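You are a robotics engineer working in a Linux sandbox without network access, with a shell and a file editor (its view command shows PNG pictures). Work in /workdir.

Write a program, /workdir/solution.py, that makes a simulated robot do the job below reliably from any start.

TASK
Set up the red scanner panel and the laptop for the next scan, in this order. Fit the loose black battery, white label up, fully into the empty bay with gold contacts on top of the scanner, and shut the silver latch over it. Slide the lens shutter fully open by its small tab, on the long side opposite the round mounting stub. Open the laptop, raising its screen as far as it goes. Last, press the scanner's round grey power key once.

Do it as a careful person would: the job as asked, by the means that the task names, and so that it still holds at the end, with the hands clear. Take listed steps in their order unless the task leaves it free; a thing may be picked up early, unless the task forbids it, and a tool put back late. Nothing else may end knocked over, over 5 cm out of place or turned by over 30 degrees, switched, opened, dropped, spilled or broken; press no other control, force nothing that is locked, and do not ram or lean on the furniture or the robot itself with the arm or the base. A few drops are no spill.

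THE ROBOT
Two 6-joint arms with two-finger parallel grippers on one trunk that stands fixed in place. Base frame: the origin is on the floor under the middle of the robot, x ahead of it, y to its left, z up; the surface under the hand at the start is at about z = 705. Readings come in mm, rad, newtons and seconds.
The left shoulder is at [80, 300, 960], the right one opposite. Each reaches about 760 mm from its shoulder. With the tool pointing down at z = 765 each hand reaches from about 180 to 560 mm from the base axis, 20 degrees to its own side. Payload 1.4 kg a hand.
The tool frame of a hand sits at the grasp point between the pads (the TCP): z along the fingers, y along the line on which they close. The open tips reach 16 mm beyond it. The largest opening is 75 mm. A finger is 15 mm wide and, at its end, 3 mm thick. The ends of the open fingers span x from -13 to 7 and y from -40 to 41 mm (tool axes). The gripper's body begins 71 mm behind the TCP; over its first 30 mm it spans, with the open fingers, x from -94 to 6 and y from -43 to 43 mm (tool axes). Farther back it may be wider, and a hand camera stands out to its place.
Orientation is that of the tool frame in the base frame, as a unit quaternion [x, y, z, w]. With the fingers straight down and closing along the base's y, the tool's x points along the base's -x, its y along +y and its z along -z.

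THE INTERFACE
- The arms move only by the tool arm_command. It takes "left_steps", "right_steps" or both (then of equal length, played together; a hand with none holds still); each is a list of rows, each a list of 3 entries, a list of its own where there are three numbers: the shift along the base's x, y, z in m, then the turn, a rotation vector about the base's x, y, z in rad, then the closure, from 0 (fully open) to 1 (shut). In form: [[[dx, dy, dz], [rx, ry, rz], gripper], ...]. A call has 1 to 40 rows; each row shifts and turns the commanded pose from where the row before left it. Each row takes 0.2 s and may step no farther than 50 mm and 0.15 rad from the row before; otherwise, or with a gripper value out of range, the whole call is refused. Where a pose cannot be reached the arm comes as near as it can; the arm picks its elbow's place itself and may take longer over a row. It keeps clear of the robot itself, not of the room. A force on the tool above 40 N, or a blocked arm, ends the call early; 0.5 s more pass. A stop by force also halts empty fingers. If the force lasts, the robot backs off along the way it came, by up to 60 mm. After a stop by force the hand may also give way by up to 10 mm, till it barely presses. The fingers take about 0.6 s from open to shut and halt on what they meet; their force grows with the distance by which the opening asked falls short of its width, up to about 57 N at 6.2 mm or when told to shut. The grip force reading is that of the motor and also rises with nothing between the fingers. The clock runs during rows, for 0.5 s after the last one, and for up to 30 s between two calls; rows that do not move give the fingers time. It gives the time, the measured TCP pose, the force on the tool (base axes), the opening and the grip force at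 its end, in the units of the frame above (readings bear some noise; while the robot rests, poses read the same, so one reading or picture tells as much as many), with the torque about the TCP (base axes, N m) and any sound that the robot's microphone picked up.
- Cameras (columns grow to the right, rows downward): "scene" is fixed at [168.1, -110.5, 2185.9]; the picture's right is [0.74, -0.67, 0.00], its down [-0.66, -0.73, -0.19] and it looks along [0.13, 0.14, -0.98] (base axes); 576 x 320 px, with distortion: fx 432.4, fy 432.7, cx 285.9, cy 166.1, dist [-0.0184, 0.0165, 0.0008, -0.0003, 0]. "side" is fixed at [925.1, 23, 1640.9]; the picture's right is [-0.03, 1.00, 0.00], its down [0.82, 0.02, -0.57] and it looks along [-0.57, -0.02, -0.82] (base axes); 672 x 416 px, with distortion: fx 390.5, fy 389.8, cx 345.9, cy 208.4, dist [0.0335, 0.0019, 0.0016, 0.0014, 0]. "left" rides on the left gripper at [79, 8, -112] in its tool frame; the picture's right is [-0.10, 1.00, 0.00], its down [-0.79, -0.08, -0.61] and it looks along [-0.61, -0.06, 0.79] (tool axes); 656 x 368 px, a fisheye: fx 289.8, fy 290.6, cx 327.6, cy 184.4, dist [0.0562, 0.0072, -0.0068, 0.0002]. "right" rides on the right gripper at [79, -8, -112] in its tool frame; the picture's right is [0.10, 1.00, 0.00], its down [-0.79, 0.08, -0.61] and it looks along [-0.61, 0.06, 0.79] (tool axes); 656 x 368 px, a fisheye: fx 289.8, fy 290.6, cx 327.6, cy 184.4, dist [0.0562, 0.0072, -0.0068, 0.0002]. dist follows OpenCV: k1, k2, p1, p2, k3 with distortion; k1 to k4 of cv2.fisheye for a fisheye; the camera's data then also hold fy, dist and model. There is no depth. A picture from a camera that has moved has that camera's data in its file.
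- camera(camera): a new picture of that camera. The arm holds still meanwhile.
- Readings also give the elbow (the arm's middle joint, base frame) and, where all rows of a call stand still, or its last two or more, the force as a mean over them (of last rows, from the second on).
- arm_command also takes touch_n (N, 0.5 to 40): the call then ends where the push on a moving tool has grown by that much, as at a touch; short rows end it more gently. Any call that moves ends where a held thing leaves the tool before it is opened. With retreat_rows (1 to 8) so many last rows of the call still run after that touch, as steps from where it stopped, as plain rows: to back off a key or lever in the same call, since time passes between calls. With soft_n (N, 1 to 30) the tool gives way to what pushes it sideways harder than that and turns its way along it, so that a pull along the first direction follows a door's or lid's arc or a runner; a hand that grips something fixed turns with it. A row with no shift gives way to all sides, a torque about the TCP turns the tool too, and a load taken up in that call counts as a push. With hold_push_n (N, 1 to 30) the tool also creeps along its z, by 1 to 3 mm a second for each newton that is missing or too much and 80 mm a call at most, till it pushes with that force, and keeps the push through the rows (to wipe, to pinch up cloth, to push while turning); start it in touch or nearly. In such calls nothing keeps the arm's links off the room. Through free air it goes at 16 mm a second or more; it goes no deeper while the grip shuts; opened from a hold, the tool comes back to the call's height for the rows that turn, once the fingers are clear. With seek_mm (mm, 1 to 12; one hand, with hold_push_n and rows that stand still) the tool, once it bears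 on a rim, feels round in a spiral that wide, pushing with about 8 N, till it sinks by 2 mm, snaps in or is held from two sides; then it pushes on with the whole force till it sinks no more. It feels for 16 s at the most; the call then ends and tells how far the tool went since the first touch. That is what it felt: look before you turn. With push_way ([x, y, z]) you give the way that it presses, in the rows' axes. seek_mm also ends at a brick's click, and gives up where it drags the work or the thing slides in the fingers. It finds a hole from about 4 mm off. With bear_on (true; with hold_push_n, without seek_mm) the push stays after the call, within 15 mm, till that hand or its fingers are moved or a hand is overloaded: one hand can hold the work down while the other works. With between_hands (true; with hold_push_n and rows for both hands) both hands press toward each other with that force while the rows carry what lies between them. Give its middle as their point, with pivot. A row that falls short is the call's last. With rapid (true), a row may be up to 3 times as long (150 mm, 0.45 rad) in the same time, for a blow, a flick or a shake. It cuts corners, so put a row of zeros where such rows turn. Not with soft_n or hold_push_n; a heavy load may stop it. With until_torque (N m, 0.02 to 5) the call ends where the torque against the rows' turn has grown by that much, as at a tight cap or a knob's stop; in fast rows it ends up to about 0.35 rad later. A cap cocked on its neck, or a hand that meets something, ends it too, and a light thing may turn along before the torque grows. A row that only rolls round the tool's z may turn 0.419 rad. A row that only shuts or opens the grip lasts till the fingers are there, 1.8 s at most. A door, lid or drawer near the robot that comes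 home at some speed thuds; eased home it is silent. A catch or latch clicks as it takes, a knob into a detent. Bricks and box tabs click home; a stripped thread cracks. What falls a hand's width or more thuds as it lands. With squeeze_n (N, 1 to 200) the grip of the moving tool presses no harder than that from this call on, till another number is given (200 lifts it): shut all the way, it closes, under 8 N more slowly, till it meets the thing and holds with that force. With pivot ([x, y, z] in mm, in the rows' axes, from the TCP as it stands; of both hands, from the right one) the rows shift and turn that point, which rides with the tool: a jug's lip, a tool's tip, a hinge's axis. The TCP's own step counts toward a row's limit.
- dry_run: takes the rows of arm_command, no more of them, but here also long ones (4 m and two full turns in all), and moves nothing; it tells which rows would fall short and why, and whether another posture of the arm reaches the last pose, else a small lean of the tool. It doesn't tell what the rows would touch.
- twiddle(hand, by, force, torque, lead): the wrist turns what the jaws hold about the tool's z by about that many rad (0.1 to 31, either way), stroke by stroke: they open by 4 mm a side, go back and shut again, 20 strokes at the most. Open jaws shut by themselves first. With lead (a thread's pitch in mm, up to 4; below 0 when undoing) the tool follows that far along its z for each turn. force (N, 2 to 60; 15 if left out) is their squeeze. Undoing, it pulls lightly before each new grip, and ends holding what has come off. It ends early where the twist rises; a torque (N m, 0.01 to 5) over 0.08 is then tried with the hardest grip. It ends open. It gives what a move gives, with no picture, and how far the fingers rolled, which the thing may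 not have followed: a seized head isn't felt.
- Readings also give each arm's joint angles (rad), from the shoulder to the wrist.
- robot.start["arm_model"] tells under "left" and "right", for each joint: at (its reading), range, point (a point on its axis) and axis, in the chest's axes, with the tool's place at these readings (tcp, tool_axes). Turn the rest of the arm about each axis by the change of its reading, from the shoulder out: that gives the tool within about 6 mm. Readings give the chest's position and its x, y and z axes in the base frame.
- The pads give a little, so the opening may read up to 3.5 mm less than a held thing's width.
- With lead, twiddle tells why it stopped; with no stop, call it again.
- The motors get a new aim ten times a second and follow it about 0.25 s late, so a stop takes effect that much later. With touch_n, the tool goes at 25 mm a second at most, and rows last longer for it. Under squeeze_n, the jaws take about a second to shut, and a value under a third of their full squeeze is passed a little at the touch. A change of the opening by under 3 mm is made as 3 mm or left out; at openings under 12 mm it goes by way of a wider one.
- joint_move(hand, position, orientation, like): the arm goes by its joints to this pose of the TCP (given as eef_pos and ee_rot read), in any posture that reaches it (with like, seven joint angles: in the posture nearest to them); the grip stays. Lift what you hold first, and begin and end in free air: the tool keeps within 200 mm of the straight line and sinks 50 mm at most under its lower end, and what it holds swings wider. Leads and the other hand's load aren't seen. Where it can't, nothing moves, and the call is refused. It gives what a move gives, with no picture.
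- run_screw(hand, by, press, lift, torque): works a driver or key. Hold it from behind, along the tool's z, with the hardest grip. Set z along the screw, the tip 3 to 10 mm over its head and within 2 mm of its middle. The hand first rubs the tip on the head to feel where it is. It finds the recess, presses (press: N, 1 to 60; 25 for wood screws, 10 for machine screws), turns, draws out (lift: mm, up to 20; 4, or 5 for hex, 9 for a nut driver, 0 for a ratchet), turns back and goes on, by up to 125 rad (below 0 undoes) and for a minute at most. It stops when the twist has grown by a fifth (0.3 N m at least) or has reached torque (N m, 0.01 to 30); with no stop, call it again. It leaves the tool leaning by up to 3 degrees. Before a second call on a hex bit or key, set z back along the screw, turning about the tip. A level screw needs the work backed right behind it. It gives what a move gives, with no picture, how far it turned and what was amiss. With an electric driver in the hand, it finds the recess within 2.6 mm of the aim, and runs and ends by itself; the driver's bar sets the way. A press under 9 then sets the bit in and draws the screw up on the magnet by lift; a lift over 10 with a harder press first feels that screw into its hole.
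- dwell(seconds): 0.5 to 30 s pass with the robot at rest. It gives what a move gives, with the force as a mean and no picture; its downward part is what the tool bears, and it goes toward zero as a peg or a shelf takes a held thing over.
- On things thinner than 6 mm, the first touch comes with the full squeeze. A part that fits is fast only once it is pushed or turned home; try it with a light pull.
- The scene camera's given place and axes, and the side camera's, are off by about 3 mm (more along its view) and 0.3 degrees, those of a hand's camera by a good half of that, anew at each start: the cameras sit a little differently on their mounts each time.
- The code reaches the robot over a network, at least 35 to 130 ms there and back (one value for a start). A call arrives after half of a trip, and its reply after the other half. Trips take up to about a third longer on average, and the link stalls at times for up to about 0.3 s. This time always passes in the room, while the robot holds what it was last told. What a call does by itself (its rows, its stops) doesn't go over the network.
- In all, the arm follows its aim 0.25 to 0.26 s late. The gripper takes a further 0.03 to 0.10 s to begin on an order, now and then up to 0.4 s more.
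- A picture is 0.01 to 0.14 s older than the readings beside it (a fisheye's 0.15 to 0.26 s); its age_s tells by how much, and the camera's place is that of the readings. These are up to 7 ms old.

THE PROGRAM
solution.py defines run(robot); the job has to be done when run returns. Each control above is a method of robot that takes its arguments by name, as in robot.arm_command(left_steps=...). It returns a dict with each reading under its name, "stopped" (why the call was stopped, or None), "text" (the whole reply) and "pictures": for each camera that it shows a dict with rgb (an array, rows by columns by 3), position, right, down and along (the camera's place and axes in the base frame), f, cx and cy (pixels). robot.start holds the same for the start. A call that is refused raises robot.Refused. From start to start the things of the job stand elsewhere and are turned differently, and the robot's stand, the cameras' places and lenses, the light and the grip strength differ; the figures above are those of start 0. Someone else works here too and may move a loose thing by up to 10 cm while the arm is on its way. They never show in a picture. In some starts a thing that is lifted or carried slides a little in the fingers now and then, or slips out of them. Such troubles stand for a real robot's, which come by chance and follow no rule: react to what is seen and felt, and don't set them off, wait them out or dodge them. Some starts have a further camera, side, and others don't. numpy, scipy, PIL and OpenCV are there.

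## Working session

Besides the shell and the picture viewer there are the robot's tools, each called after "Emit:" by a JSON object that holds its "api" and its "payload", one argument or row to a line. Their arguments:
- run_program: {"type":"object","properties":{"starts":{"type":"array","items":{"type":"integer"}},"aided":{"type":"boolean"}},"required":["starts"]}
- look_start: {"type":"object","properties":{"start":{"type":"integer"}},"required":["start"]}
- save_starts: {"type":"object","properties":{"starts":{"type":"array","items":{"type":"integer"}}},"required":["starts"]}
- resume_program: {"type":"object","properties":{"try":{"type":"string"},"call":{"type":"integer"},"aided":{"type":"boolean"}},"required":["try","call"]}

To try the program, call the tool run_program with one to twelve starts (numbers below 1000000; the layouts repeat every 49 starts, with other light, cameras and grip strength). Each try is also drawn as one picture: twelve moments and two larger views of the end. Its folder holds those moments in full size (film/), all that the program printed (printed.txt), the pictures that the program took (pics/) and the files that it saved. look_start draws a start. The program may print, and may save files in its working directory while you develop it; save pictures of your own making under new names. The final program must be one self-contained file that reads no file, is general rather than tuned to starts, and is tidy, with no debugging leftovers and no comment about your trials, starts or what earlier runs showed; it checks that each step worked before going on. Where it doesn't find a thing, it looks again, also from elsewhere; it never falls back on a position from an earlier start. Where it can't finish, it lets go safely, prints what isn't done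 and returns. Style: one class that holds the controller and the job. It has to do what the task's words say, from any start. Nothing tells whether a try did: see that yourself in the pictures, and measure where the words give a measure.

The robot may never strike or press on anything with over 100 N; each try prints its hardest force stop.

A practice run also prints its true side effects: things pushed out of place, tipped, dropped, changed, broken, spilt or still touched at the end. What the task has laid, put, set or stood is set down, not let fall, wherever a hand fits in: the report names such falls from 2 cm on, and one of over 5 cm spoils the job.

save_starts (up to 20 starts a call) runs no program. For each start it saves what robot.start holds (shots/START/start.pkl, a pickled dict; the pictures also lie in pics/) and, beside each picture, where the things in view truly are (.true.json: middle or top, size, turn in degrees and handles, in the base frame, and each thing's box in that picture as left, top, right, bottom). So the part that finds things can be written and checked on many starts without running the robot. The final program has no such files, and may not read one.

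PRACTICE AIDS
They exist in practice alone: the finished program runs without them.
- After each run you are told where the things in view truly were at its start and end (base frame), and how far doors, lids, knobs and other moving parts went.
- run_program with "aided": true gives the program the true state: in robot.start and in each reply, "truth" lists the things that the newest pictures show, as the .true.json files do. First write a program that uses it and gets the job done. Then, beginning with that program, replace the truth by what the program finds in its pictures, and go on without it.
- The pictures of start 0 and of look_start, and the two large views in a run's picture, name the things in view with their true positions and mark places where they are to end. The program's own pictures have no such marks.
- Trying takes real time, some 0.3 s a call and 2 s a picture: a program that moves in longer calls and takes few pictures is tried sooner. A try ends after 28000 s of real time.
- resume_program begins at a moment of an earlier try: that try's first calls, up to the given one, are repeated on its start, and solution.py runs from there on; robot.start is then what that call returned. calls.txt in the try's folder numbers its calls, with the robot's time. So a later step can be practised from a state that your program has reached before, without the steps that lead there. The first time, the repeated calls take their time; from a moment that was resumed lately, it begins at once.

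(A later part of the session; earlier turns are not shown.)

```bash
cd /workdir; cat src/70_controls.py src/75_laptop.py src/80_drag.py
```

```text
    # --------------------------------------------------------- latch, shutter and key

    def plan_slide(self, points, ways, touch, moved):
        """The hand and its poses, in the scanner's frame, that come down beside a part and push it along the points.

        Each point gives the tips' lowest height. The first pose hovers, the second stands short of the first point.
        """
        scanner = self.frame('scanner')
        turns = turn('z', -heading(scanner)) @ leaning((0, 8, 16, 30, 45, 60))
        poses = shift(z=tip_lead(turns, [-UP])) @ touching(points, ways, turns)
        start = at(-12 * ways[0]) @ poses[:, :1]
        paths = np.concatenate([shift(z=45) @ start, start, poses], 1)
        moved = {name: scanner @ frames[[0, 0, *range(len(points))]] for name, frames in moved.items()}
        cost = 12 * angle_between(turns[:, :3, 2], -UP) + 0.25 * tip_lead(turns, ways).max(1)
        hand, index = self.best_path(scanner @ paths, cost, 0, touch=touch, moved=moved)
        return hand and (hand, paths[index], ways)

    def slide(self, hand, path, ways):
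        """Comes down beside a part of the scanner, pushes it along the path, and draws back."""
        self.calibrate(hand)
        self.travel(hand, self.frame('scanner') @ path[0], 0)
        for height in (22, 0):
            self.check_scanner(hand)
            self.settle(hand, self.frame('scanner') @ shift(z=height) @ path[1], 2, 3)
        scanner = self.frame('scanner')
        self.heard = ''
        self.push(hand, scanner @ path[2:], ways @ scanner[:3, :3].T, 6, beyond=7, level=True)
        self.relax(hand)
        self.doubt('scanner', NUDGED)
        back = at(-8 * scanner[:3, :3] @ ways[-1]) @ self.tool(hand)
        self.move(hand, back, shift(z=45) @ back, pace=12)

    def plan_latch(self):
        bars = LATCH_PIVOT @ turn('z', np.linspace(min(self.value('latch'), 80 * DEG), LATCH_SHUT + 2 * DEG, 6))
        return self.plan_slide(carry(bars, [42, -3, 106]), bars[:, :3, 1], ('bar', 'fin'), {'latch': bars})

    def shut_latch(self):
        """Swings the latch over the battery; it is shut if it was heard to take or is seen there."""
        for _ in range(3):
            self.bring_within_reach('scanner', self.plan_latch)
            self.slide(*self.plan_latch())
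            taken = 'click' in self.heard
            self.assume('latch', LATCH_SHUT, 0.05)
            sweep = carry(LATCH_PIVOT, [[0, 0, 103], [50, 0, 103], [0, 50, 103]])
            angle = self.measure(next(self.scanner_views(sweep)), 'latch', np.arange(0, 93, 2) * DEG)
            self.note('latch %.0f' % (angle / DEG), None)
            if angle > LATCH_SHUT - (20 if taken else 3) * DEG:
                self.assume('latch', LATCH_SHUT, 0.02)
                return True
        return False

    def plan_shutter(self):
        tabs = shift(y=np.linspace(min(self.value('shutter'), 28), SHUTTER_TRAVEL + 2, 3))
        plans = (self.plan_slide(carry(tabs, point), tabs[:, :3, 1], ('tab',), {'shutter': tabs})
                 for point in ([133, 7, 36], [135, 7, 43]))
        return next(filter(None, plans), None)

    def shutter_is_open(self):
        view = next(self.scanner_views([[141, 10, 53], [141, 46, 53]], EAST + UP))
        way = self.measure(view, 'shutter', np.arange(0, 37, 0.5))
        self.note('shutter %.1f' % way, None)
        return way > SHUTTER_TRAVEL - 2

    def open_shutter(self):
        """Pushes the tab against its stop and sees that it is there."""
        for _ in range(3):
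            self.bring_within_reach('scanner', self.plan_key, self.plan_shutter)
            self.slide(*self.plan_shutter())
            self.assume('shutter', SHUTTER_TRAVEL, 2)
            if self.shutter_is_open():
                return True
        return False

    def plan_key(self, leans=(0, 8, 16)):
        """The hand and its pose, in the scanner's frame, with the shut tips on the power key.

        The hand stands about upright: when it leans, its soft wrist lets the key bounce.
        """
        scanner = self.frame('scanner')
        turns = turn('z', -heading(scanner)) @ leaning(leans)
        poses = touching(POWER_KEY, -UP[None], turns)
        paths = scanner @ shift(z=np.array([45, 0])) @ poses
        hand, index = self.best_path(paths, 30 * angle_between(turns[:, :3, 2], -UP), 0,
                                     touch=('strip', 'scanner'), margin=2)
        return hand and (hand, poses[index, 0])

    def plan_far_key(self):
        return self.plan_key() or self.plan_key((22, 28)) or self.plan_key((40, 50))

    def display_lit(self):
        """Whether the scanner's display, which is black while it is off, shines blue; a second view confirms a no."""
        for _, view in zip(range(2), self.scanner_views(DISPLAY[::7])):
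            pixels = project(view, carry(inverse(self.camera_frame(view)) @ self.frame('scanner'), DISPLAY))
            blue = -sample(view['planes'][GOLD], pixels)[sample(view['free'], pixels) > 0.9]
            self.note('display %d %s' % (len(blue), np.round(np.percentile(np.r_[blue, 0], (25, 50, 75)), 2)), None)
            if (blue > 0.045).sum() > 0.6 * max(len(blue), 30):
                return True
        return False

    def press_power_key(self):
        """Presses the key; a further try is made only while the display is seen to stay dark."""
        for _ in range(3):
            if self.key_touched and self.display_lit():
                return True
            self.bring_within_reach('scanner', self.plan_key, self.plan_far_key)
            self.press(*self.plan_far_key())
        return self.display_lit()

    def press(self, hand, pose):
        """Presses the key to its bottom in one go and lets go of it smartly, so that it switches only once."""
        self.calibrate(hand)
        self.travel(hand, self.frame('scanner') @ shift(z=45) @ pose, 0)
        for height in (22, 10):
            self.check_scanner(hand)
            self.settle(hand, self.frame('scanner') @ shift(z=height) @ pose, 1.5, 3)
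        down = self.frame('scanner') @ shift(z=-2) @ pose
        self.note('key %.0f' % (angle_between(pose[:3, 2], -UP) / DEG), False, hand, down)
        self.heard, self.key_touched = '', True
        aims, pressure = self.aims(hand, [down]), self.give(hand, -(4 + 4 / softness(hand, self.joints(hand), UP)) * UP)
        if self.play(hand, aims + [aims[-1] + pressure], 6) and 'click' not in self.heard:
            self.play(hand, [self.aim[hand] + pressure], 8)
        self.note('key', False, hand, down)
        aim = forward(hand, self.aim[hand])
        inward = unit((arm_frames(hand, self.aim[hand])[0] - aim)[:3, 3] * [1, 1, 0])
        self.play(hand, [backward(hand, at(115 * UP + 20 * inward) @ aim)], 140, still=3, rapid=True)
        self.note('key', False, hand, down)
        self.doubt('scanner', NUDGED)

    # ------------------------------------------------------------------------- laptop

    def see_laptop(self):
        """Measures the laptop from where a hand camera sees the whole screen; tries other views if it does not."""
        eye, known = None, (self.state.copy(), self.spread.copy(), dict(self.anchor))
        for angle in (self.value('lid'), self.value('lid'), 25 * DEG, 75 * DEG):
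            self.assume('lid', angle, 3 * DEG)
            lid = self.frame('lid')
            way = -lid[:3, 2] - self.frame('laptop')[:3, 1]
            way[2] = max(way[2], 0)
            view = self.inspect(carry(lid, EDGES['screen']['point'][::4] - 2 * UP), way, (380, 460, 540), shun=eye)
            eye = self.camera_frame(view)[:3, 3]
            if self.see_fixed('laptop') and self.scan(view, 'lid', np.arange(12, 136, 6) * DEG, 3 * DEG, 'screen'):
                return
            self.state, self.spread, self.anchor = known[0].copy(), known[1].copy(), dict(known[2])
        raise RuntimeError('the laptop is not to be seen')

    def lid_strokes(self, angles):
        """Ways to push the lid through the angles: poses in the laptop's frame, and scores by hand, way and angle."""
        laptop, lids = self.frame('laptop'), HINGE @ turn('x', -angles)
        turns = turn('z', -heading(laptop)) @ leaning((50, 65, 80, 95), 90)
        turns = turns[turns[:, 1, 2] > 0.35]
        spots = np.column_stack(grid(np.linspace(-186, 186, 7), (-242, -210, -170, -135, -110, -88), [-3.5]))
        poses = np.concatenate([touching(carry(lids, spot), lids[:, :3, 2], turns) for spot in spots])
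        slant = angle_between(poses[..., :3, 2], lids[:, :3, 2])
        force = lid_moment(angles) / np.repeat(-spots[:, 1], len(turns))[:, None]
        scores = np.full((len(SIDE),) + force.shape, -np.inf)
        for side, hand in enumerate(SIDE):
            rows = np.arange(len(poses))
            for k, way in enumerate(lid_ways(angles) @ laptop[:3, :3].T):
                rows = rows[(slant[rows, k] < 72 * DEG) & (force[rows, k] < 12)]
                paths = laptop @ at(np.outer((0, -25) if k == 0 else [0], lids[k, :3, 2])) @ poses[rows, k, None]
                scores[side, rows, k] = self.rate(hand, paths, 0, ('lid',), {'lid': laptop @ lids[k]}, 2,
                                                  force[rows, k, None, None] * way) - 6 * slant[rows, k] - force[rows, k]
                rows = rows[np.isfinite(scores[side, rows, k])]
        return poses, np.minimum.accumulate(scores, -1)

    def lid_within_reach(self):
        """Whether both the next and the last stretch of the lid's way can be pushed."""
        now, end = self.value('lid'), LID_STOP + 3 * DEG
        return all(np.isfinite(self.lid_strokes(np.linspace(*stretch, 2))[1][..., -1].max())
                   for stretch in ((end, max(now, 115 * DEG)), (now, min(now + 15 * DEG, end))))

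    def raise_lid(self):
        """Pushes the lid from inside as far as one stroke can; True if that stroke was aimed beyond the stop."""
        now, end = self.value('lid'), LID_STOP + 3 * DEG
        angles = np.linspace(now, end, int(abs(end - now) / (5 * DEG)) + 2)
        poses, scores = self.lid_strokes(angles)
        scores += 40 * angles + 10 * (angles == end) + [[[3 * self.is_out(hand)]] for hand in SIDE]
        scores[..., 0] = -np.inf
        if not np.isfinite(scores.max()):
            raise RuntimeError('the lid is out of reach')
        side, index, last = np.unravel_index(scores.argmax(), scores.shape)
        hand, path, angles = list(SIDE)[side], poses[index, :last + 1], angles[:last + 1]
        self.note('stroke %s %s %s' % (hand, np.round(angles[[0, -1]] / DEG), self.rel(HINGE @ turn('x', -angles[0]), path[0] @ TIP)), None)
        hover = at(-25 * turn('x', -now)[:3, 2]) @ path[0]
        self.calibrate(hand)
        self.travel(hand, self.frame('laptop') @ hover, 0)
        laptop, first = self.frame('laptop'), (inverse(HINGE) @ path[0] @ TIP)[1:3, 3]
        self.settle(hand, laptop @ hover, 4, 2)
        load = lid_moment(now) / norm(first)
        self.push(hand, laptop @ path, lid_ways(angles) @ laptop[:3, :3].T, load + 5, 1.2 * load)
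        tip = self.tool(hand) @ TIP
        self.relax(hand)
        self.doubt('laptop', [6, 6, 0, 0, 0, 0.03])
        self.see_fixed('laptop')
        tip = (inverse(self.frame('laptop') @ HINGE) @ tip)[1:3, 3]
        self.assume('lid', now + np.arctan2(*tip) - np.arctan2(*first), 3 * DEG)
        self.note('lid by tip %.1f' % (self.value('lid') / DEG), None)
        self.move(hand, at(-30 * self.frame('lid')[:3, 2]) @ self.tool(hand))
        return angles[-1] == end

    def open_laptop(self):
        """Raises the lid, stroke by stroke, till it is seen at its stop."""
        pushed_home = False
        for _ in range(9):
            self.see_laptop()
            self.note('lid %.1f laptop %s' % (self.value('lid') / DEG, self.rel(np.eye(4), self.frame('laptop') @ shift(-30.3, -137.65))), None)
            if self.value('lid') > LID_STOP - (3 if pushed_home else 1) * DEG:
                self.put_back('laptop')
                return True
            self.bring_within_reach('laptop', self.lid_within_reach)
            pushed_home = self.raise_lid()
        return False

    # ------------------------------------------------- sliding the scanner or the laptop

    def pinches(self, name):
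        """Where a hand can take hold of a thing, in its frame: (point, directions, tool poses, opening, parts).

        The shutter's tab is pulled only in ways that keep it against its stop, unless its turn has come.
        """
        if name == 'laptop':
            swivel, flip = grid(np.arange(-45, 46, 15) * DEG, (0, np.pi))
            turns = turn('z', swivel) @ turn('x', -np.pi / 2) @ turn('z', flip)
            edges = HINGE @ turn('x', -self.value('lid')) @ shift(np.array([-180, -120, 0, 120, 180]), -254, 2.5)
            return [(edge[:3, 3], range(-135, -44, 15), edge @ turns, 50, ('lid',))
                    for edge in edges if self.value('lid') < 45 * DEG]
        pitch, flip = grid(np.arange(20, 61, 10) * DEG, (0, np.pi))
        turns = turn('y', pitch) @ turn('z', flip) @ DOWN
        stub, tab = np.array([-105, 0, 36]), np.array([126, 11 + self.value('shutter'), 40])
        is_next, is_open = self.value('latch') > LATCH_SHUT / 2, self.value('shutter') > SHUTTER_TRAVEL / 2
        ways = range(35, 76, 10) if is_open else range(-60, 21 if is_next else -19, 10)
        return [(stub, range(132, 229, 12), at(stub) @ turn('z', np.pi) @ turns, OPEN, ('stub',)),
                (tab, ways, touching(tab, -EAST[None], turns)[:, 0], 32, ('tab', 'scanner'))]

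    def walls(self, name):
        """Where the shut tips can push a thing, well away from its corners; as in pinches.

        The shutter's plate is pushed only in ways that keep it against its stop.
        """
        any_way = (-14, 0, 14)
        if name == 'laptop':
            spots = [((x, -284, 20), 90, any_way) for x in range(-120, 121, 60)] + [((-204, -245, 20), 0, any_way)]
            spots += [((172 * end, -284, 20), 90, np.add(any_way, 14 * end)) for end in (-1, 1)]
            spots += [((204, y, 20), 180, any_way) for y in (-235, -140, -45)]
        else:
            is_open = self.value('shutter') > SHUTTER_TRAVEL / 2
            spots = [((123, y, 45), 180, any_way) for y in (-120, -70, -25) if is_open or y < -50]
            spots += [((123, y, 45), 180, [-14 if is_open else 14]) for y in (85, 120)]
            spots += [((-68, y, 40), 0, any_way) for y in (-120, -65, 65, 120)] + [((-121, 0, 38), 0, range(-21, 22, 7))]
            spots += [((x, 160 * end, 40), -90 * end, any_way) for x in (-20, 25, 75) for end in (-1, 1)]
        turns, holds = leaning((20, 35, 50, 65), 30), []
        for point, inward, slants in spots:
            way = turn('z', inward * DEG)[None, :3, 0]
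            poses = touching(np.array(point), way, turns[turns[:, :3, 2] @ way[0] > 0.25])[:, 0]
            holds.append((np.array(point), np.add(inward, slants), poses, 0, ('scanner', 'strip', 'stub', 'base')))
        return holds

    def strokes(self, name, holds, worst):
        """The free strokes that leave a thing less far out of place than worst, the best first."""
        here, strokes = self.frame(name), []
        home = self.home.get(name, here)
        for hold in holds:
            for direction in np.array(hold[1]) * DEG:
                path, force = slid(name, hold[0], direction, 26)
                gaps, away = self.room_around(name, here @ path), displacement(name, home, here @ path)
                free = (np.minimum.accumulate(gaps) > min(gaps[0], 15) - 2) & (away < worst)
                prices = away + 0.5 * self.useless.count(tuple(hold[0]))
                prices += overhang(home, here @ path) / 25 * (name == 'scanner')
                strokes += [(prices[k], path[:k + 1], direction, force, hold) for k in range(2, len(path)) if free[k]]
        return [stroke[1:] for stroke in sorted(strokes, key=lambda stroke: stroke[0])]

    def plan_drag(self, name, holds, plans=(), worst=np.inf, spare=3):
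        """The best stroke that a hand can make, such that the plans can be made from spare steps before its end."""
        here, frames, hopeless = self.frame(name), self.frames(), set()
        vain = np.empty((0, 1, 4, 4))
        for path, direction, force, (point, _, poses, opening, touch) in self.strokes(name, holds, worst):
            ends = here @ path[[max(-1 - spare, -len(path)), -1]]
            if (*point, direction) in hopeless or (displacement(name, vain, ends) < 0.1).any():
                continue
            way, marks = turn('z', direction)[:3, 0], path[[0, 0, 0, len(path) // 2, -1]]
            hover = poses @ shift(z=-45) if opening else at(40 * UP - 20 * way) @ poses
            paths = here @ marks @ np.stack([hover, poses if opening else at(-20 * way) @ poses] + [poses] * 3, 1)
            moved = {rider: here @ marks @ inverse(here) @ frames[rider] for rider in self.riders(name)}
            load = force * (way + 0.4 * UP * (opening > 0))
            hand, index = self.best_path(paths, 0, opening, touch=touch, moved=moved, margin=2,
                                         loads=(here @ marks)[:, :3, :3] @ load)
            if hand is None:
                hopeless.add((*point, direction))
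                continue
            for end in ends:
                with self.supposing(name, end):
                    possible = all(plan() for plan in plans)
                if not possible:
                    vain = np.vstack([vain, [[end]]])
                    break
            else:
                return hand, point, hover[index], poses[index], opening, path, load
        return None

    def drag(self, name, hand, point, hover, pose, opening, path, load):
        """Takes hold of a thing, or sets the shut tips against it, slides it along the path, and finds it again."""
        self.note('drag %s %s hold %s load %s to %s' % (name, hand, self.rel(np.eye(4), pose), np.round(load, 1), self.rel(FOOTING[name][0], path[-1] @ FOOTING[name][0])), None)
        self.calibrate(hand)
        self.travel(hand, self.frame(name) @ hover, opening)
        if name == 'scanner':
            self.check_scanner(hand)
        else:
            self.correct(self.look(hand), 'screen', share=0.8, least=30)
        here, way = self.frame(name), unit(load)
        self.home.setdefault(name, here)
        self.settle(hand, here @ hover, 3, 1)
        self.settle(hand, here @ at(-15 * way * (not opening)) @ pose, 2, 3)
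        if opening:
            self.grip(hand, 0)
        if not opening or self.width(hand) > 3:
            tools = here @ path @ (inverse(here) @ self.tool(hand) if opening else pose)
            self.push(hand, tools, (here @ path)[:, :3, :3] @ way, 30, 0.8 * norm(load), level=not opening)
            self.relax(hand)
            self.place(name, here @ path[norm((tools - self.tool(hand))[:, :3, 3]).argmin()], [12, 12, 1, 0, 0, 0.1])
        if opening:
            self.grip(hand, opening)
        back = self.tool(hand) @ inverse(pose) @ hover
        self.move(hand, back if opening else at(-20 * self.frame(name)[:3, :3] @ way) @ self.tool(hand), back)
        if name == 'scanner':
            self.find_scanner_again(hand)
        else:
            self.doubt('lid', 4 * DEG)
            self.see_laptop()
        if displacement(name, here, self.frame(name)) < 0.15:
            self.useless.append(tuple(point))
        self.note('dragged %s; from home %s' % (self.rel(here @ FOOTING[name][0], self.frame(name) @ FOOTING[name][0]), self.rel(self.home[name] @ FOOTING[name][0], self.frame(name) @ FOOTING[name][0])), None)

    def find_scanner_again(self, hand):
        """Finds the scanner after a slide, by the fixed cameras and then from near by."""
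        self.see_fixed('scanner')
        self.doubt('scanner', NUDGED)
        self.calibrated.discard(hand)
        self.calibrate(hand)

    def bring_within_reach(self, name, *plans):
        """Slides a thing, as little as is needed, till all the plans can be made, or at least the last."""
        for _ in range(3):
            if all(plan() for plan in plans):
                return
            choices = [(self.pinches(name), plans, np.inf, spare) for spare in (3, 2, 1)] + [(self.walls(name), plans, 2)]
            stroke = next(filter(None, (self.plan_drag(name, *choice) for choice in choices)), None)
            if stroke:
                self.drag(name, *stroke)
            elif len(plans) > 1:
                return self.bring_within_reach(name, *plans[1:])
        if not plans[-1]():
            raise RuntimeError(f'the {name} is out of reach')

    def put_back(self, name):
        """Pushes a thing that has been slid back to where it stood; True once it is near there."""
        for _ in range(8):
            away = displacement(name, self.home[name], self.frame(name)) if name in self.home else 0
            stroke = away > 0.66 and self.plan_drag(name, self.walls(name), worst=away - 0.12)
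            if not stroke:
                break
            self.drag(name, *stroke)
        return away < 0.95
```

```bash
cd /workdir; cat tools/build.sh exp/all.py tools/dbg.py tools/lg; tools/build.sh exp/all.py; wc -l solution.py
```

```text
#!/bin/bash
# build.sh [experiment]: concatenates src/*.py (and the debug class plus an experiment) into solution.py
cd /workdir; cat src/*.py | grep -v '^ *self\.note(' > tools/sol.py
if [ -n "$1" ]; then cat src/*.py tools/dbg.py $1 > solution.py; else cp tools/sol.py solution.py; fi
python3 -m py_compile solution.py
def run(robot): guarded(robot, job)
def job(j):
    j.do_job()
    for c in j.fixed_cameras: j.look(c)


import pickle, time
class Dbg(ScanSetup):
    def __init__(s, robot):
        s.views = []; s.T = []; s.t0 = time.time()
        if 'scene' not in robot.start['pictures']: robot.start['pictures']['scene'] = None
        s.truth = {}
        class Tap:
            def __getattr__(_, k): return getattr(robot, k)
            def camera(_, **kw):
                r = robot.camera(**kw)
                s.truth.update({t['name']: t for t in r.get('truth') or []}); return r
        super().__init__(Tap())
    def look(s, camera):
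        v = super().look(camera)
        s.views.append(dict(pic={k: x for k, x in v.items() if k not in ('planes', 'free')}, **s.snapshot()))
        return v
    def snapshot(s):
        d = {k: x for k, x in s.__dict__.items() if k not in ('robot', 'views', 'T', 't0')}
        d['readings'] = {k: x for k, x in s.readings.items() if k not in ('pictures', 'truth', 'arm_model')}
        return pickle.loads(pickle.dumps(d))
    def correct(s, view, *names, **kw):
        m = s.match(view, *names); ok = super().correct(view, *names, **kw)
        print('  see', len(s.views) - 1, view['name'], names, '%.2f' % m[0], m[1], ok)
        return ok
    def play(s, hand, *a, **kw):
        ok = super().play(hand, *a, **kw)
        s.T.append((hand, s.readings['t'], s.aim[hand].copy(), s.read[hand].copy(), s.readings[hand + '_ft_force'], s.readings[hand + '_ft_torque'], s.width(hand)))
        extra = [l for l in s.readings['text'].split('\n') if l.split(':')[0] not in s.readings and l.strip()]
        if extra or not ok: print('  !!', hand, s.readings['t'], s.readings['stopped'], ' | '.join(extra)[:300])
        return ok
    def take_readings(s, r):
        if r.get('heard'): print('  HEARD', r['t'], r['heard'])
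        super().take_readings(r)
    def show(s, hand, pose=None, tag=''):
        r = s.readings; o = '%s %s t%.0f' % (tag, hand[0], r['t'])
        if pose is not None: o += ' err %s %s' % (np.round((s.tool(hand) - pose)[:3, 3], 1), np.round(rotation_between(pose, s.tool(hand)) / DEG, 1))
        print(o, 'F', r[hand + '_ft_force'], 'w', r[hand + '_width'], r[hand + '_finger_force'])
    def rel(s, a, b):
        D = inverse(a) @ b
        return np.round(np.r_[D[:3, 3], Rotation.from_matrix(D[:3, :3]).as_rotvec() / DEG], 1)
    def dump(s):
        s.views.append(dict(pic=None, **s.snapshot())); pickle.dump(s.views, open('views.pkl', 'wb')); pickle.dump(s.T, open('calls.pkl', 'wb'))
    def note(s, tag, see=True, hand=None, pose=None):
        if see is None: return print(tag, 't%.0f' % s.readings['t'])
        if hand: return s.show(hand, pose, tag)
        if see: s.see_held(s.holder); s.show(s.holder)
        print(tag, 'in bay', s.rel(s.frame('scanner') @ BAY, s.frame('battery')))
    def pick(s, hand, index):
        grasp = GRASPS[index]; print('pick', hand, 'pitch %.0f' % (np.arcsin(-grasp[2, 0]) / DEG), grasp[:3, 3].round(0), 'battery at', s.rel(np.eye(4), s.frame('battery'))); return super().pick(hand, index)
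    def set_down(s, hand, pose):
        print('set down at', s.rel(s.frame('scanner'), pose)); return super().set_down(hand, pose)
    def scan(s, view, name, *a):
        ok = super().scan(view, name, *a); m = s.match(view, *a[2:]); T = s.truth
        print('  scan', name, ok, '%.2f %d' % m[:2], 'value %.1f' % (s.value(name) / (1 if name == 'shutter' else DEG)))
        if name == 'lid': print('       laptop', s.rel(np.eye(4), s.frame('laptop') @ shift(-30.3, -137.65))[[0, 1, 5]], *(('TRUE', T['laptop lid']['now'], T['laptop']['centre'][:2], T['laptop']['yaw'], T['laptop']['tilt']) if 'laptop lid' in T else ()))
        return ok
    def detect(s, view, name, *a, **kw):
        ok = super().detect(view, name, *a, **kw)
        if name != 'battery' or not ok: print('  detect', view['name'], name, ok)
        return ok
def guarded(robot, job):
    j = Dbg(robot)
    try: job(j)
    except Exception:
        import traceback, sys; traceback.print_exc(file=sys.stdout)
    j.dump(); print('\n' * 2500)
def resumed(robot, run, t, job):
    """goes on from the state kept with the last picture at robot time t"""
    V = pickle.load(open(f'/workdir/runs/{run}/views.pkl', 'rb'))
    d = [d for d in V if abs(d['readings']['t'] - t) < 0.06][0]
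    robot.start['pictures'] = {'scene': None}
    j = Dbg(robot); truth = j.truth
    j.__dict__.update({k: x for k, x in d.items() if k != 'pic'}); j.truth = truth
    try: job(j)
    except Exception:
        import traceback, sys; traceback.print_exc(file=sys.stdout)
    j.dump(); print('\n' * 2500)
#!/bin/bash
# short log of runs: lg 019_start3 ...
for r in "$@"; do /workdir/tools/pr $r 400 | grep -v "^push\|  see .*True$\|in bay\|^key\|^       laptop\|detect scene .* True\|HEARD\|^DONE find\|scan lid True\|^lid by\|^set down" | sed 's/stopped in row [0-9]* ([a-z]* hand): //; s/the force on the tool passed its limit at/F/; s/ (the readings.*//; s/; the commanded.*//; s/\.\([] ]\)/\1/g; s/  */ /g; s/hold \(\[ *[^ ]* [^ ]*\)[^]]*\]/\1]/; s/battery at.*//' | cut -c1-${W:-130} | awk '{if ($0 ~ /^(DONE|latch|shutter|pick|display| !!| see| detect| scan)/) printf "%s; ", $0; else printf "\n%s; ", $0} END {print ""}'; done
1879 solution.py
```

Emit:
{"api": "run_program", "payload": {
  "starts": [174,164,183,155,176,194]
}}

```text
start 174: the program ran to its end; ended at 452 s after 313 calls; force stops 0; side effects: none; picture: runs/039_start174/film.png
truly, at the start (base frame, mm): red scanner panel middle [668.0, -145.0, 755.0], turned 12.0 degrees; battery latch middle [646.0, -96.0, 811.0], turned to 90.0 degrees (shut 0.0, open 90.0); lens shutter middle [794.0, -133.0, 742.0], slid to 0.0 (shut 0.0, open 34.0); laptop lid middle [510.0, 287.0, 815.0], turned to 30.0 degrees (shut 0.0, open 110.0); scanner power key middle [654.0, -272.0, 775.0], slid to -0.0 (shut 0.0, open 2.0); laptop space key middle [454.0, 248.0, 738.0], slid to -0.0 (shut 0.0, open 2.0); laptop middle [482.0, 264.0, 725.0], turned 3.0 degrees; battery pack middle [450.0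, -150.0, 720.0], turned 0.0 degrees; laptop enter key middle [590.0, 292.0, 738.0], slid to -0.0 (shut 0.0, open 2.0); scanner scan key middle [646.0, -233.0, 775.0], slid to -0.0 (shut 0.0, open 2.0); keyboard middle [507.0, 588.0, 798.0], turned 0.0 degrees; keyboard enter key middle [581.0, 575.0, 807.0], slid to -0.0 (shut 0.0, open 2.0); laptop cord middle [219.0, 166.0, 540.0]; computer mouse middle [751.0, 563.0, 802.0], turned 8.0 degrees
truly, at the end (base frame, mm): red scanner panel middle [676.0, -133.0, 755.0], turned 14.0 degrees; battery latch middle [612.0, -62.0, 811.0], turned to 0.0 degrees (shut 0.0, open 90.0); lens shutter middle [793.0, -84.0, 742.0], slid to 32.7 (shut 0.0, open 34.0); laptop lid middle [501.0, 492.0, 848.0], turned to 129.9 degrees (shut 0.0, open 110.0); scanner power key middle [668.0, -261.0, 775.0], slid to -0.0 (shut 0.0, open 2.0); laptop escape key middle [334.0, 338.0, 738.0], slid to -0.0 (shut 0.0, open 2.0); keyboard middle [507.0, 588.0, 798.0], turned 0.0 degrees; monitor middle [561.0, 769.0, 1022.0], turned -10.0 degrees
truly, parts that move: battery latch turns from 0 (shut) to 90 (open) degrees: 90 at the start, -0 to 90 on the way, 0 at the end; lens shutter slides from 0 (shut) to 34 (open) mm: 0 at the start, 0 to 34 on the way, 32.7 at the end; laptop lid turns from 0 (shut) to 110 (open) degrees: 30 at the start, 30 to 130 on the way, 129.9 at the end; scanner power key slides from 0 (shut) to 2 (open) mm: -0 at the start, -0 to 1.5 on the way, -0 at the end; laptop space key slides from 0 (shut) to 2 (open) mm: -0 at the start, -0 to -0 on the way, -0 at the end; laptop enter key slides from 0 (shut) to 2 (open) mm: -0 at the start, -0 to -0 on the way, -0 at the end; scanner scan key slides from 0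 (shut) to 2 (open) mm: -0 at the start, -0 to -0 on the way, -0 at the end; keyboard enter key slides from 0 (shut) to 2 (open) mm: -0 at the start, -0 to -0 on the way, -0 at the end

start 164: the program ran to its end; ended at 481 s after 324 calls; force stops 1, the hardest at 40 N; side effects: scanner was pushed out of place; picture: runs/039_start164/film.png
truly, at the start (base frame, mm): red scanner panel middle [613.0, -125.0, 755.0], turned 178.0 degrees; battery latch middle [624.0, -178.0, 811.0], turned to 90.0 degrees (shut 0.0, open 90.0); lens shutter middle [488.0, -108.0, 742.0], slid to 0.0 (shut 0.0, open 34.0); laptop lid middle [410.0, 287.0, 815.0], turned to 30.0 degrees (shut 0.0, open 110.0); scanner power key middle [657.0, -4.0, 775.0], slid to -0.0 (shut 0.0, open 2.0); laptop space key middle [354.0, 248.0, 738.0], slid to -0.0 (shut 0.0, open 2.0); laptop middle [382.0, 264.0, 725.0], turned 3.0 degrees; laptop enter key middle [490.0, 292.0, 738.0], slid to -0.0 (shut 0.0, open 2.0); battery pack middle [350.0, -150.0, 720.0], turned 0.0 degrees; laptop power key middle [584.0, 384.0, 738.0], slid to -0.0 (shut 0.0, open 2.0); keyboard enter key middle [481.0, 575.0, 807.0], slid to -0.0 (shut 0.0, open 2.0); keyboard middle [407.0, 588.0, 798.0], turned 0.0 degrees; computer mouse middle [651.0, 563.0, 802.0], turned 8.0 degrees; scanner scan key middle [656.0, -44.0, 775.0], slid to -0.0 (shut 0.0, open 2.0); monitor middle [461.0, 769.0, 1022.0], turned -10.0 degrees
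truly, at the end (base frame, mm): red scanner panel middle [531.0, -109.0, 755.0], turned 177.0 degrees; battery latch middle [572.0, -196.0, 811.0], turned to 0.0 degrees (shut 0.0, open 90.0); lens shutter middle [405.0, -124.0, 742.0], slid to 34.0 (shut 0.0, open 34.0); laptop lid middle [401.0, 492.0, 848.0], turned to 130.0 degrees (shut 0.0, open 110.0); scanner power key middle [576.0, 11.0, 775.0], slid to -0.0 (shut 0.0, open 2.0); keyboard middle [407.0, 588.0, 798.0], turned 0.0 degrees; monitor middle [461.0, 769.0, 1022.0], turned -10.0 degrees; laptop escape key middle [234.0, 338.0, 738.0], slid to -0.0 (shut 0.0, open 2.0); laptop space key middle [354.0, 248.0, 738.0], slid to -0.0 (shut 0.0, open 2.0); laptop middle [381.0, 264.0, 725.0], turned 3.0 degrees; video cord middle [292.0, 816.0, 790.0]
truly, parts that move: battery latch turns from 0 (shut) to 90 (open) degrees: 90 at the start, -0 to 90 on the way, 0 at the end; lens shutter slides from 0 (shut) to 34 (open) mm: 0 at the start, 0 to 34 on the way, 34 at the end; laptop lid turns from 0 (shut) to 110 (open) degrees: 30 at the start, 30 to 130 on the way, 130 at the end; scanner power key slides from 0 (shut) to 2 (open) mm: -0 at the start, -0 to 1.5 on the way, -0 at the end; laptop space key slides from 0 (shut) to 2 (open) mm: -0 at the start, -0 to -0 on the way, -0 at the end; laptop enter key slides from 0 (shut) to 2 (open) mm: -0 at the start, -0 to -0 on the way, -0 at the end; laptop power key slides from 0 (shut) to 2 (open) mm: -0 at the start, -0 to -0 on the way, -0 at the end; keyboard enter key slides from 0 (shut) to 2 (open) mm: -0 at the start, -0 to -0 on the way, -0 at the end

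start 183: the program ran to its end; ended at 387 s after 284 calls; force stops 0; side effects: scanner was pushed out of place; picture: runs/039_start183/film.png
truly, at the start (base frame, mm): red scanner panel middle [603.0, -156.0, 755.0], turned 162.0 degrees; battery latch middle [598.0, -210.0, 811.0], turned to 90.0 degrees (shut 0.0, open 90.0); lens shutter middle [488.0, -105.0, 742.0], slid to 0.0 (shut 0.0, open 34.0); laptop lid middle [410.0, 287.0, 815.0], turned to 30.0 degrees (shut 0.0, open 110.0); scanner power key middle [678.0, -52.0, 775.0], slid to -0.0 (shut 0.0, open 2.0); laptop space key middle [354.0, 248.0, 738.0], slid to -0.0 (shut 0.0, open 2.0); laptop middle [382.0, 264.0, 725.0], turned 3.0 degrees; laptop enter key middle [490.0, 292.0, 738.0], slid to -0.0 (shut 0.0, open 2.0); battery pack middle [350.0, -150.0, 720.0], turned 0.0 degrees; laptop power key middle [584.0, 384.0, 738.0], slid to -0.0 (shut 0.0, open 2.0); keyboard enter key middle [481.0, 575.0, 807.0], slid to -0.0 (shut 0.0, open 2.0); keyboard middle [407.0, 588.0, 798.0], turned 0.0 degrees; scanner scan key middle [666.0, -90.0, 775.0], slid to -0.0 (shut 0.0, open 2.0); computer mouse middle [651.0, 563.0, 802.0], turned 8.0 degrees; monitor middle [461.0, 769.0, 1022.0], turned -10.0 degrees
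truly, at the end (base frame, mm): red scanner panel middle [519.0, -152.0, 754.0], turned 163.0 degrees; battery latch middle [538.0, -247.0, 807.0], turned to -0.0 degrees (shut 0.0, open 90.0); laptop lid middle [401.0, 492.0, 848.0], turned to 130.0 degrees (shut 0.0, open 110.0); scanner power key middle [593.0, -47.0, 776.0], slid to -0.0 (shut 0.0, open 2.0); monitor middle [461.0, 769.0, 1022.0], turned -10.0 degrees; keyboard middle [407.0, 588.0, 798.0], turned 0.0 degrees; laptop escape key middle [234.0, 338.0, 738.0], slid to -0.0 (shut 0.0, open 2.0); laptop space key middle [354.0, 248.0, 738.0], slid to -0.0 (shut 0.0, open 2.0); laptop middle [381.0, 264.0, 725.0], turned 3.0 degrees
truly, parts that move: battery latch turns from 0 (shut) to 90 (open) degrees: 90 at the start, 0 to 90 on the way, -0 at the end; lens shutter slides from 0 (shut) to 34 (open) mm: 0 at the start, 0 to 34 on the way, 34 at the end; laptop lid turns from 0 (shut) to 110 (open) degrees: 30 at the start, 30 to 130 on the way, 130 at the end; scanner power key slides from 0 (shut) to 2 (open) mm: -0 at the start, -0 to 1.5 on the way, -0 at the end; laptop space key slides from 0 (shut) to 2 (open) mm: -0 at the start, -0 to -0 on the way, -0 at the end; laptop enter key slides from 0 (shut) to 2 (open) mm: -0 at the start, -0 to -0 on the way, -0 at the end; laptop power key slides from 0 (shut) to 2 (open) mm: -0 at the start, -0 to -0 on the way, -0 at the end; keyboard enter key slides from 0 (shut) to 2 (open) mm: -0 at the start, -0 to -0 on the way, -0 at the end

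start 155: the program ran to its end; ended at 141 s after 93 calls; force stops 0; side effects: battery on the floor; picture: runs/039_start155/film.png
truly, at the start (base frame, mm): red scanner panel middle [630.0, -183.0, 755.0], turned 77.0 degrees; battery latch middle [576.0, -183.0, 811.0], turned to 90.0 degrees (shut 0.0, open 90.0); lens shutter middle [670.0, -63.0, 742.0], slid to 0.0 (shut 0.0, open 34.0); laptop lid middle [410.0, 287.0, 815.0], turned to 30.0 degrees (shut 0.0, open 110.0); scanner power key middle [740.0, -248.0, 775.0], slid to -0.0 (shut 0.0, open 2.0); laptop space key middle [354.0, 248.0, 738.0], slid to -0.0 (shut 0.0, open 2.0); laptop middle [382.0, 264.0, 725.0], turned 3.0 degrees; laptop enter key middle [490.0, 292.0, 738.0], slid to -0.0 (shut 0.0, open 2.0); battery pack middle [350.0, -150.0, 720.0], turned 0.0 degrees; laptop power key middle [584.0, 384.0, 738.0], slid to -0.0 (shut 0.0, open 2.0); keyboard enter key middle [481.0, 575.0, 807.0], slid to -0.0 (shut 0.0, open 2.0); keyboard middle [407.0, 588.0, 798.0], turned 0.0 degrees; scanner scan key middle [701.0, -239.0, 775.0], slid to -0.0 (shut 0.0, open 2.0); computer mouse middle [651.0, 563.0, 802.0], turned 8.0 degrees; monitor middle [461.0, 769.0, 1022.0], turned -10.0 degrees
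truly, at the end (base frame, mm): red scanner panel middle [630.0, -183.0, 755.0], turned 77.0 degrees; battery latch middle [576.0, -183.0, 811.0], turned to 90.0 degrees (shut 0.0, open 90.0); lens shutter middle [670.0, -63.0, 742.0], slid to 0.0 (shut 0.0, open 34.0); laptop lid middle [410.0, 287.0, 815.0], turned to 30.0 degrees (shut 0.0, open 110.0); scanner power key middle [740.0, -248.0, 775.0], slid to -0.0 (shut 0.0, open 2.0); keyboard middle [407.0, 588.0, 798.0], turned 0.0 degrees; monitor middle [461.0, 769.0, 1022.0], turned -10.0 degrees; keyboard enter key middle [481.0, 575.0, 807.0], slid to -0.0 (shut 0.0, open 2.0); laptop middle [382.0, 264.0, 725.0], turned 3.0 degrees
truly, parts that move: battery latch turns from 0 (shut) to 90 (open) degrees: 90 at the start, 90 to 90 on the way, 90 at the end; lens shutter slides from 0 (shut) to 34 (open) mm: 0 at the start, 0 to 0 on the way, 0 at the end; laptop lid turns from 0 (shut) to 110 (open) degrees: 30 at the start, 30 to 30 on the way, 30 at the end; scanner power key slides from 0 (shut) to 2 (open) mm: -0 at the start, -0 to -0 on the way, -0 at the end; laptop space key slides from 0 (shut) to 2 (open) mm: -0 at the start, -0 to -0 on the way, -0 at the end; laptop enter key slides from 0 (shut) to 2 (open) mm: -0 at the start, -0 to -0 on the way, -0 at the end; laptop power key slides from 0 (shut) to 2 (open) mm: -0 at the start, -0 to -0 on the way, -0 at the end; keyboard enter key slides from 0 (shut) to 2 (open) mm: -0 at the start, -0 to -0 on the way, -0 at the end

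start 176: the program ran to its end; ended at 693 s after 472 calls; force stops 1, the hardest at 40 N; side effects: scanner was pushed out of place; picture: runs/039_start176/film.png
truly, at the start (base frame, mm): red scanner panel middle [701.0, -149.0, 755.0], turned 164.0 degrees; battery latch middle [699.0, -203.0, 811.0], turned to 90.0 degrees (shut 0.0, open 90.0); lens shutter middle [584.0, -102.0, 742.0], slid to 0.0 (shut 0.0, open 34.0); laptop lid middle [510.0, 287.0, 815.0], turned to 30.0 degrees (shut 0.0, open 110.0); scanner power key middle [773.0, -42.0, 775.0], slid to -0.0 (shut 0.0, open 2.0); laptop space key middle [454.0, 248.0, 738.0], slid to -0.0 (shut 0.0, open 2.0); laptop middle [482.0, 264.0, 725.0], turned 3.0 degrees; battery pack middle [450.0, -150.0, 720.0], turned 0.0 degrees; laptop enter key middle [590.0, 292.0, 738.0], slid to -0.0 (shut 0.0, open 2.0); keyboard middle [507.0, 588.0, 798.0], turned 0.0 degrees; laptop power key middle [684.0, 384.0, 738.0], slid to -0.0 (shut 0.0, open 2.0); keyboard enter key middle [581.0, 575.0, 807.0], slid to -0.0 (shut 0.0, open 2.0); laptop cord middle [219.0, 166.0, 540.0]; scanner scan key middle [762.0, -81.0, 775.0], slid to -0.0 (shut 0.0, open 2.0)
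truly, at the end (base frame, mm): red scanner panel middle [501.0, -89.0, 755.0], turned 165.0 degrees; battery latch middle [521.0, -182.0, 811.0], turned to 0.0 degrees (shut 0.0, open 90.0); lens shutter middle [374.0, -76.0, 742.0], slid to 34.0 (shut 0.0, open 34.0); laptop lid middle [501.0, 492.0, 848.0], turned to 129.9 degrees (shut 0.0, open 110.0); scanner power key middle [571.0, 19.0, 775.0], slid to -0.0 (shut 0.0, open 2.0); laptop escape key middle [334.0, 338.0, 738.0], slid to -0.0 (shut 0.0, open 2.0); keyboard middle [507.0, 588.0, 798.0], turned 0.0 degrees; monitor middle [561.0, 769.0, 1022.0], turned -10.0 degrees
truly, parts that move: battery latch turns from 0 (shut) to 90 (open) degrees: 90 at the start, -0 to 90 on the way, 0 at the end; lens shutter slides from 0 (shut) to 34 (open) mm: 0 at the start, 0 to 34 on the way, 34 at the end; laptop lid turns from 0 (shut) to 110 (open) degrees: 30 at the start, 29.4 to 130 on the way, 129.9 at the end; scanner power key slides from 0 (shut) to 2 (open) mm: -0 at the start, -0 to 1.5 on the way, -0 at the end; laptop space key slides from 0 (shut) to 2 (open) mm: -0 at the start, -0 to -0 on the way, -0 at the end; laptop enter key slides from 0 (shut) to 2 (open) mm: -0 at the start, -0 to -0 on the way, -0 at the end; laptop power key slides from 0 (shut) to 2 (open) mm: -0 at the start, -0 to -0 on the way, -0 at the end; keyboard enter key slides from 0 (shut) to 2 (open) mm: -0 at the start, -0 to -0 on the way, -0 at the end

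start 194: the program ran to its end; ended at 652 s after 419 calls; force stops 3, the hardest at 40 N; side effects: scanner was pushed out of place; picture: runs/039_start194/film.png
truly, at the start (base frame, mm): red scanner panel middle [727.0, -144.0, 755.0], turned -179.0 degrees; battery latch middle [740.0, -197.0, 811.0], turned to 90.0 degrees (shut 0.0, open 90.0); lens shutter middle [602.0, -133.0, 742.0], slid to 0.0 (shut 0.0, open 34.0); laptop lid middle [510.0, 287.0, 815.0], turned to 30.0 degrees (shut 0.0, open 110.0); scanner power key middle [765.0, -22.0, 775.0], slid to -0.0 (shut 0.0, open 2.0); laptop space key middle [454.0, 248.0, 738.0], slid to -0.0 (shut 0.0, open 2.0); laptop middle [482.0, 264.0, 725.0], turned 3.0 degrees; battery pack middle [450.0, -150.0, 720.0], turned 0.0 degrees; laptop enter key middle [590.0, 292.0, 738.0], slid to -0.0 (shut 0.0, open 2.0); keyboard middle [507.0, 588.0, 798.0], turned 0.0 degrees; keyboard enter key middle [581.0, 575.0, 807.0], slid to -0.0 (shut 0.0, open 2.0); laptop cord middle [219.0, 166.0, 540.0]; computer mouse middle [751.0, 563.0, 802.0], turned 8.0 degrees
truly, at the end (base frame, mm): red scanner panel middle [545.0, -139.0, 755.0], turned 177.0 degrees; battery latch middle [585.0, -227.0, 811.0], turned to 0.0 degrees (shut 0.0, open 90.0); lens shutter middle [419.0, -153.0, 742.0], slid to 34.0 (shut 0.0, open 34.0); laptop lid middle [501.0, 492.0, 848.0], turned to 130.0 degrees (shut 0.0, open 110.0); scanner power key middle [592.0, -20.0, 775.0], slid to -0.0 (shut 0.0, open 2.0); laptop escape key middle [334.0, 338.0, 738.0], slid to -0.0 (shut 0.0, open 2.0); keyboard middle [507.0, 588.0, 798.0], turned 0.0 degrees; monitor middle [561.0, 769.0, 1022.0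], turned -10.0 degrees
truly, parts that move: battery latch turns from 0 (shut) to 90 (open) degrees: 90 at the start, -0 to 90 on the way, 0 at the end; lens shutter slides from 0 (shut) to 34 (open) mm: 0 at the start, 0 to 34 on the way, 34 at the end; laptop lid turns from 0 (shut) to 110 (open) degrees: 30 at the start, 30 to 130 on the way, 130 at the end; scanner power key slides from 0 (shut) to 2 (open) mm: -0 at the start, -0 to 1.5 on the way, -0 at the end; laptop space key slides from 0 (shut) to 2 (open) mm: -0 at the start, -0 to -0 on the way, -0 at the end; laptop enter key slides from 0 (shut) to 2 (open) mm: -0 at the start, -0 to -0 on the way, -0 at the end; keyboard enter key slides from 0 (shut) to 2 (open) mm: -0 at the start, -0 to -0 on the way, -0 at the end; scanner scan key slides from 0 (shut) to 2 (open) mm: -0 at the start, -0 to -0 on the way, -0 at the end
```

```bash
cd /workdir; tools/lg 039_start164 039_start183 039_start155 | cut -c1-420
```

```text
/workdir/runs/039_start164; pick right pitch -10 [ 0 0 29] ; 
drag scanner left [142.4 11] load [13.2 -4.8 5.6] to [ 98.8 -56.8 0 0 0 -19.8] t47;  see 13 left ('scanner',) 0.00 0 False; 
dragged [ 94.3 -48.1 0.6 0.3 -0.1 -21.2]; from home [ 94.3 -48.1 0.6 0.3 -0.1 -21.2] t96; pick right pitch 10 [ 0 0 29] ; pick right pitch 10 [ 0 0 29] ; DONE fit the battery t139; latch 90 t173; DONE shut the latch t173; shutter 35.5 t203; DONE open the shutter t203;  see 33 side ('laptop',) 0.34 11 False;  scan lid False 0.68 42 value 30.0;  see 36 side ('laptop',) 0.34 11 False; 
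lid 30.1 laptop [350.6 273.1 705.3 0 0 1.9] t211; 
stroke right [30 89] [-124 -242 -6.3 11.4 -100.9 -144.4] t211; 
lid 88.2 laptop [376.3 274.8 705.8 0 -0 2.3] t252; 
stroke left [ 88 133] [ -62 -210 -5.5 -18.7 -40.9 -171.7] t252;  see 43 scene ('laptop',) 0.72 46 False; 
lid 128.6 laptop [377.5 274.1 705.4 0 -0 2.2] t295; DONE open the laptop t295; display 72 [0.16 0.17 0.29] t316; DONE press the power key t316; 
drag scanner left [ 137 77.1] load [-11 2.7 0 ] to [-83.9 -5 0 0 0 34.9] t316;  !! left 341.5 F 40 N; 
dragged [-79.5 -17.9 -0.2 -0.1 -0.1 25.1]; from home [ 15 -35.7 -0.1 -0.7 -0.2 3.8] t361; 
drag scanner left [ 31.1 -174.5] load [-3.5 13.9 0 ] to [-7.1 35.6 0 0 0 -5.4] t361; 
dragged [-1 16.8 0 0.1 -0.1 -1.4]; from home [ 12.7 -19.1 -0.2 -0.3 -0.3 2.4] t394; shutter 2.0 t396; 
drag scanner right [142.4 13] load [14.8 2.6 6 ] to [78.5 14.9 0 0 0 1.5] t396;  see 59 right ('scanner',) 0.00 0 False; 
dragged [68.8 4.4 -0.5 0.1 0.1 -3.4]; from home [ 81 -11.7 -0.2 -0.3 -0.2 -0.9] t448; shutter 35.5 t477; 
All is done.; 

/workdir/runs/039_start183; pick right pitch -30 [ 0 0 28] ;  see 9 right ('scanner',) 0.00 0 False;  see 10 right ('scanner',) 0.00 0 False;  see 11 right ('battery',) 0.56 20 False; DONE fit the battery t58; latch 92 t91; DONE shut the latch t91; 
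drag scanner right [142.4 11] load [13.8 5 5.9] to [87.5 39.8 0 0 0 9 ] t91;  see 18 right ('scanner',) 0.00 0 False; 
dragged [78.6 21.8 -0.2 -0.2 -0.3 4.7]; from home [78.6 21.8 -0.2 -0.2 -0.3 4.7] t129; shutter 35.0 t155; DONE open the shutter t155; 
lid 29.9 laptop [379 272.7 705.8 0 -0 2.5] t159; 
stroke right [30 89] [ -62 -242 -6.5 17.3 99.8 142.3] t159; 
lid 86.9 laptop [378.3 274.1 705.5 0 -0 2.6] t195; 
stroke left [ 87 133] [ -62 -210 -5.5 -19.1 -42.8 -171.3] t195; 
lid 128.0 laptop [379.1 275.5 705.6 -0 -0 2.4] t243; DONE open the laptop t243; display 66 [0.08 0.11 0.24] t262; DONE press the power key t262; 
drag scanner right [138.3 -25] load [-13.5 -3.4 0 ] to [-68.5 -9.1 0 0 0 -12.8] t262; 
dragged [-56.1 22.3 1.2 -0.1 -0.2 -17.8]; from home [ 23.1 37.5 -1.3 -0.6 -0.7 -12.7] t292; 
drag scanner right [-12.7 176] load [ -3 -12.1 0 ] to [ -5.3 -40.8 0 0 0 13.1] t292;  see 46 right ('scanner',) 0.71 12 False; 
dragged [ -5.7 -45.7 -0.3 0.2 0.5 10.4]; from home [ 7.5 -5.8 -1.3 -0.4 -0.2 -2.3] t320; shutter 0.5 t322; 
drag scanner right [142.4 11.5] load [13.8 5 5.9] to [87.7 39.8 0 0 0 8.8] t322;  see 51 right ('scanner',) 0.00 0 False; 
dragged [75.6 28.6 -0.2 0 -0.3 3.2]; from home [84.1 19.7 -1.7 -0.4 -0.5 0.9] t355; shutter 36.0 t383; 
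All is done.; 

/workdir/runs/039_start155; pick right pitch 0 [ 0 0 28] ; 
Mishap: a pose is out of reach; pick right pitch 10 [ 0 0 29] ;  see 17 right ('battery',) 0.08 3 False;  detect right battery False;  detect right battery False;  detect right battery False;  detect right battery False;  detect scene battery False;  detect side battery False;  detect right battery False;  detect right battery False;  see 22 right ('scanner',) 0.00 0 False;  detect right battery False;  detect right 
Mishap: the battery is not to be seen;  see 32 right ('scanner',) 0.00 0 False;  detect right battery False;  detect right battery False;  detect scene battery False;  detect side battery False;  detect right battery False;  detect right battery False;  see 36 right ('scanner',) 0.00 0 False;  detect right battery False;  detect right battery False;  see 37 right ('scanner',) 0.00 0 False;  detect right battery False
Mishap: the battery is not to be seen; 
Not done: fit the battery, shut the latch, open the shutter, open the laptop, press the power key; 
```

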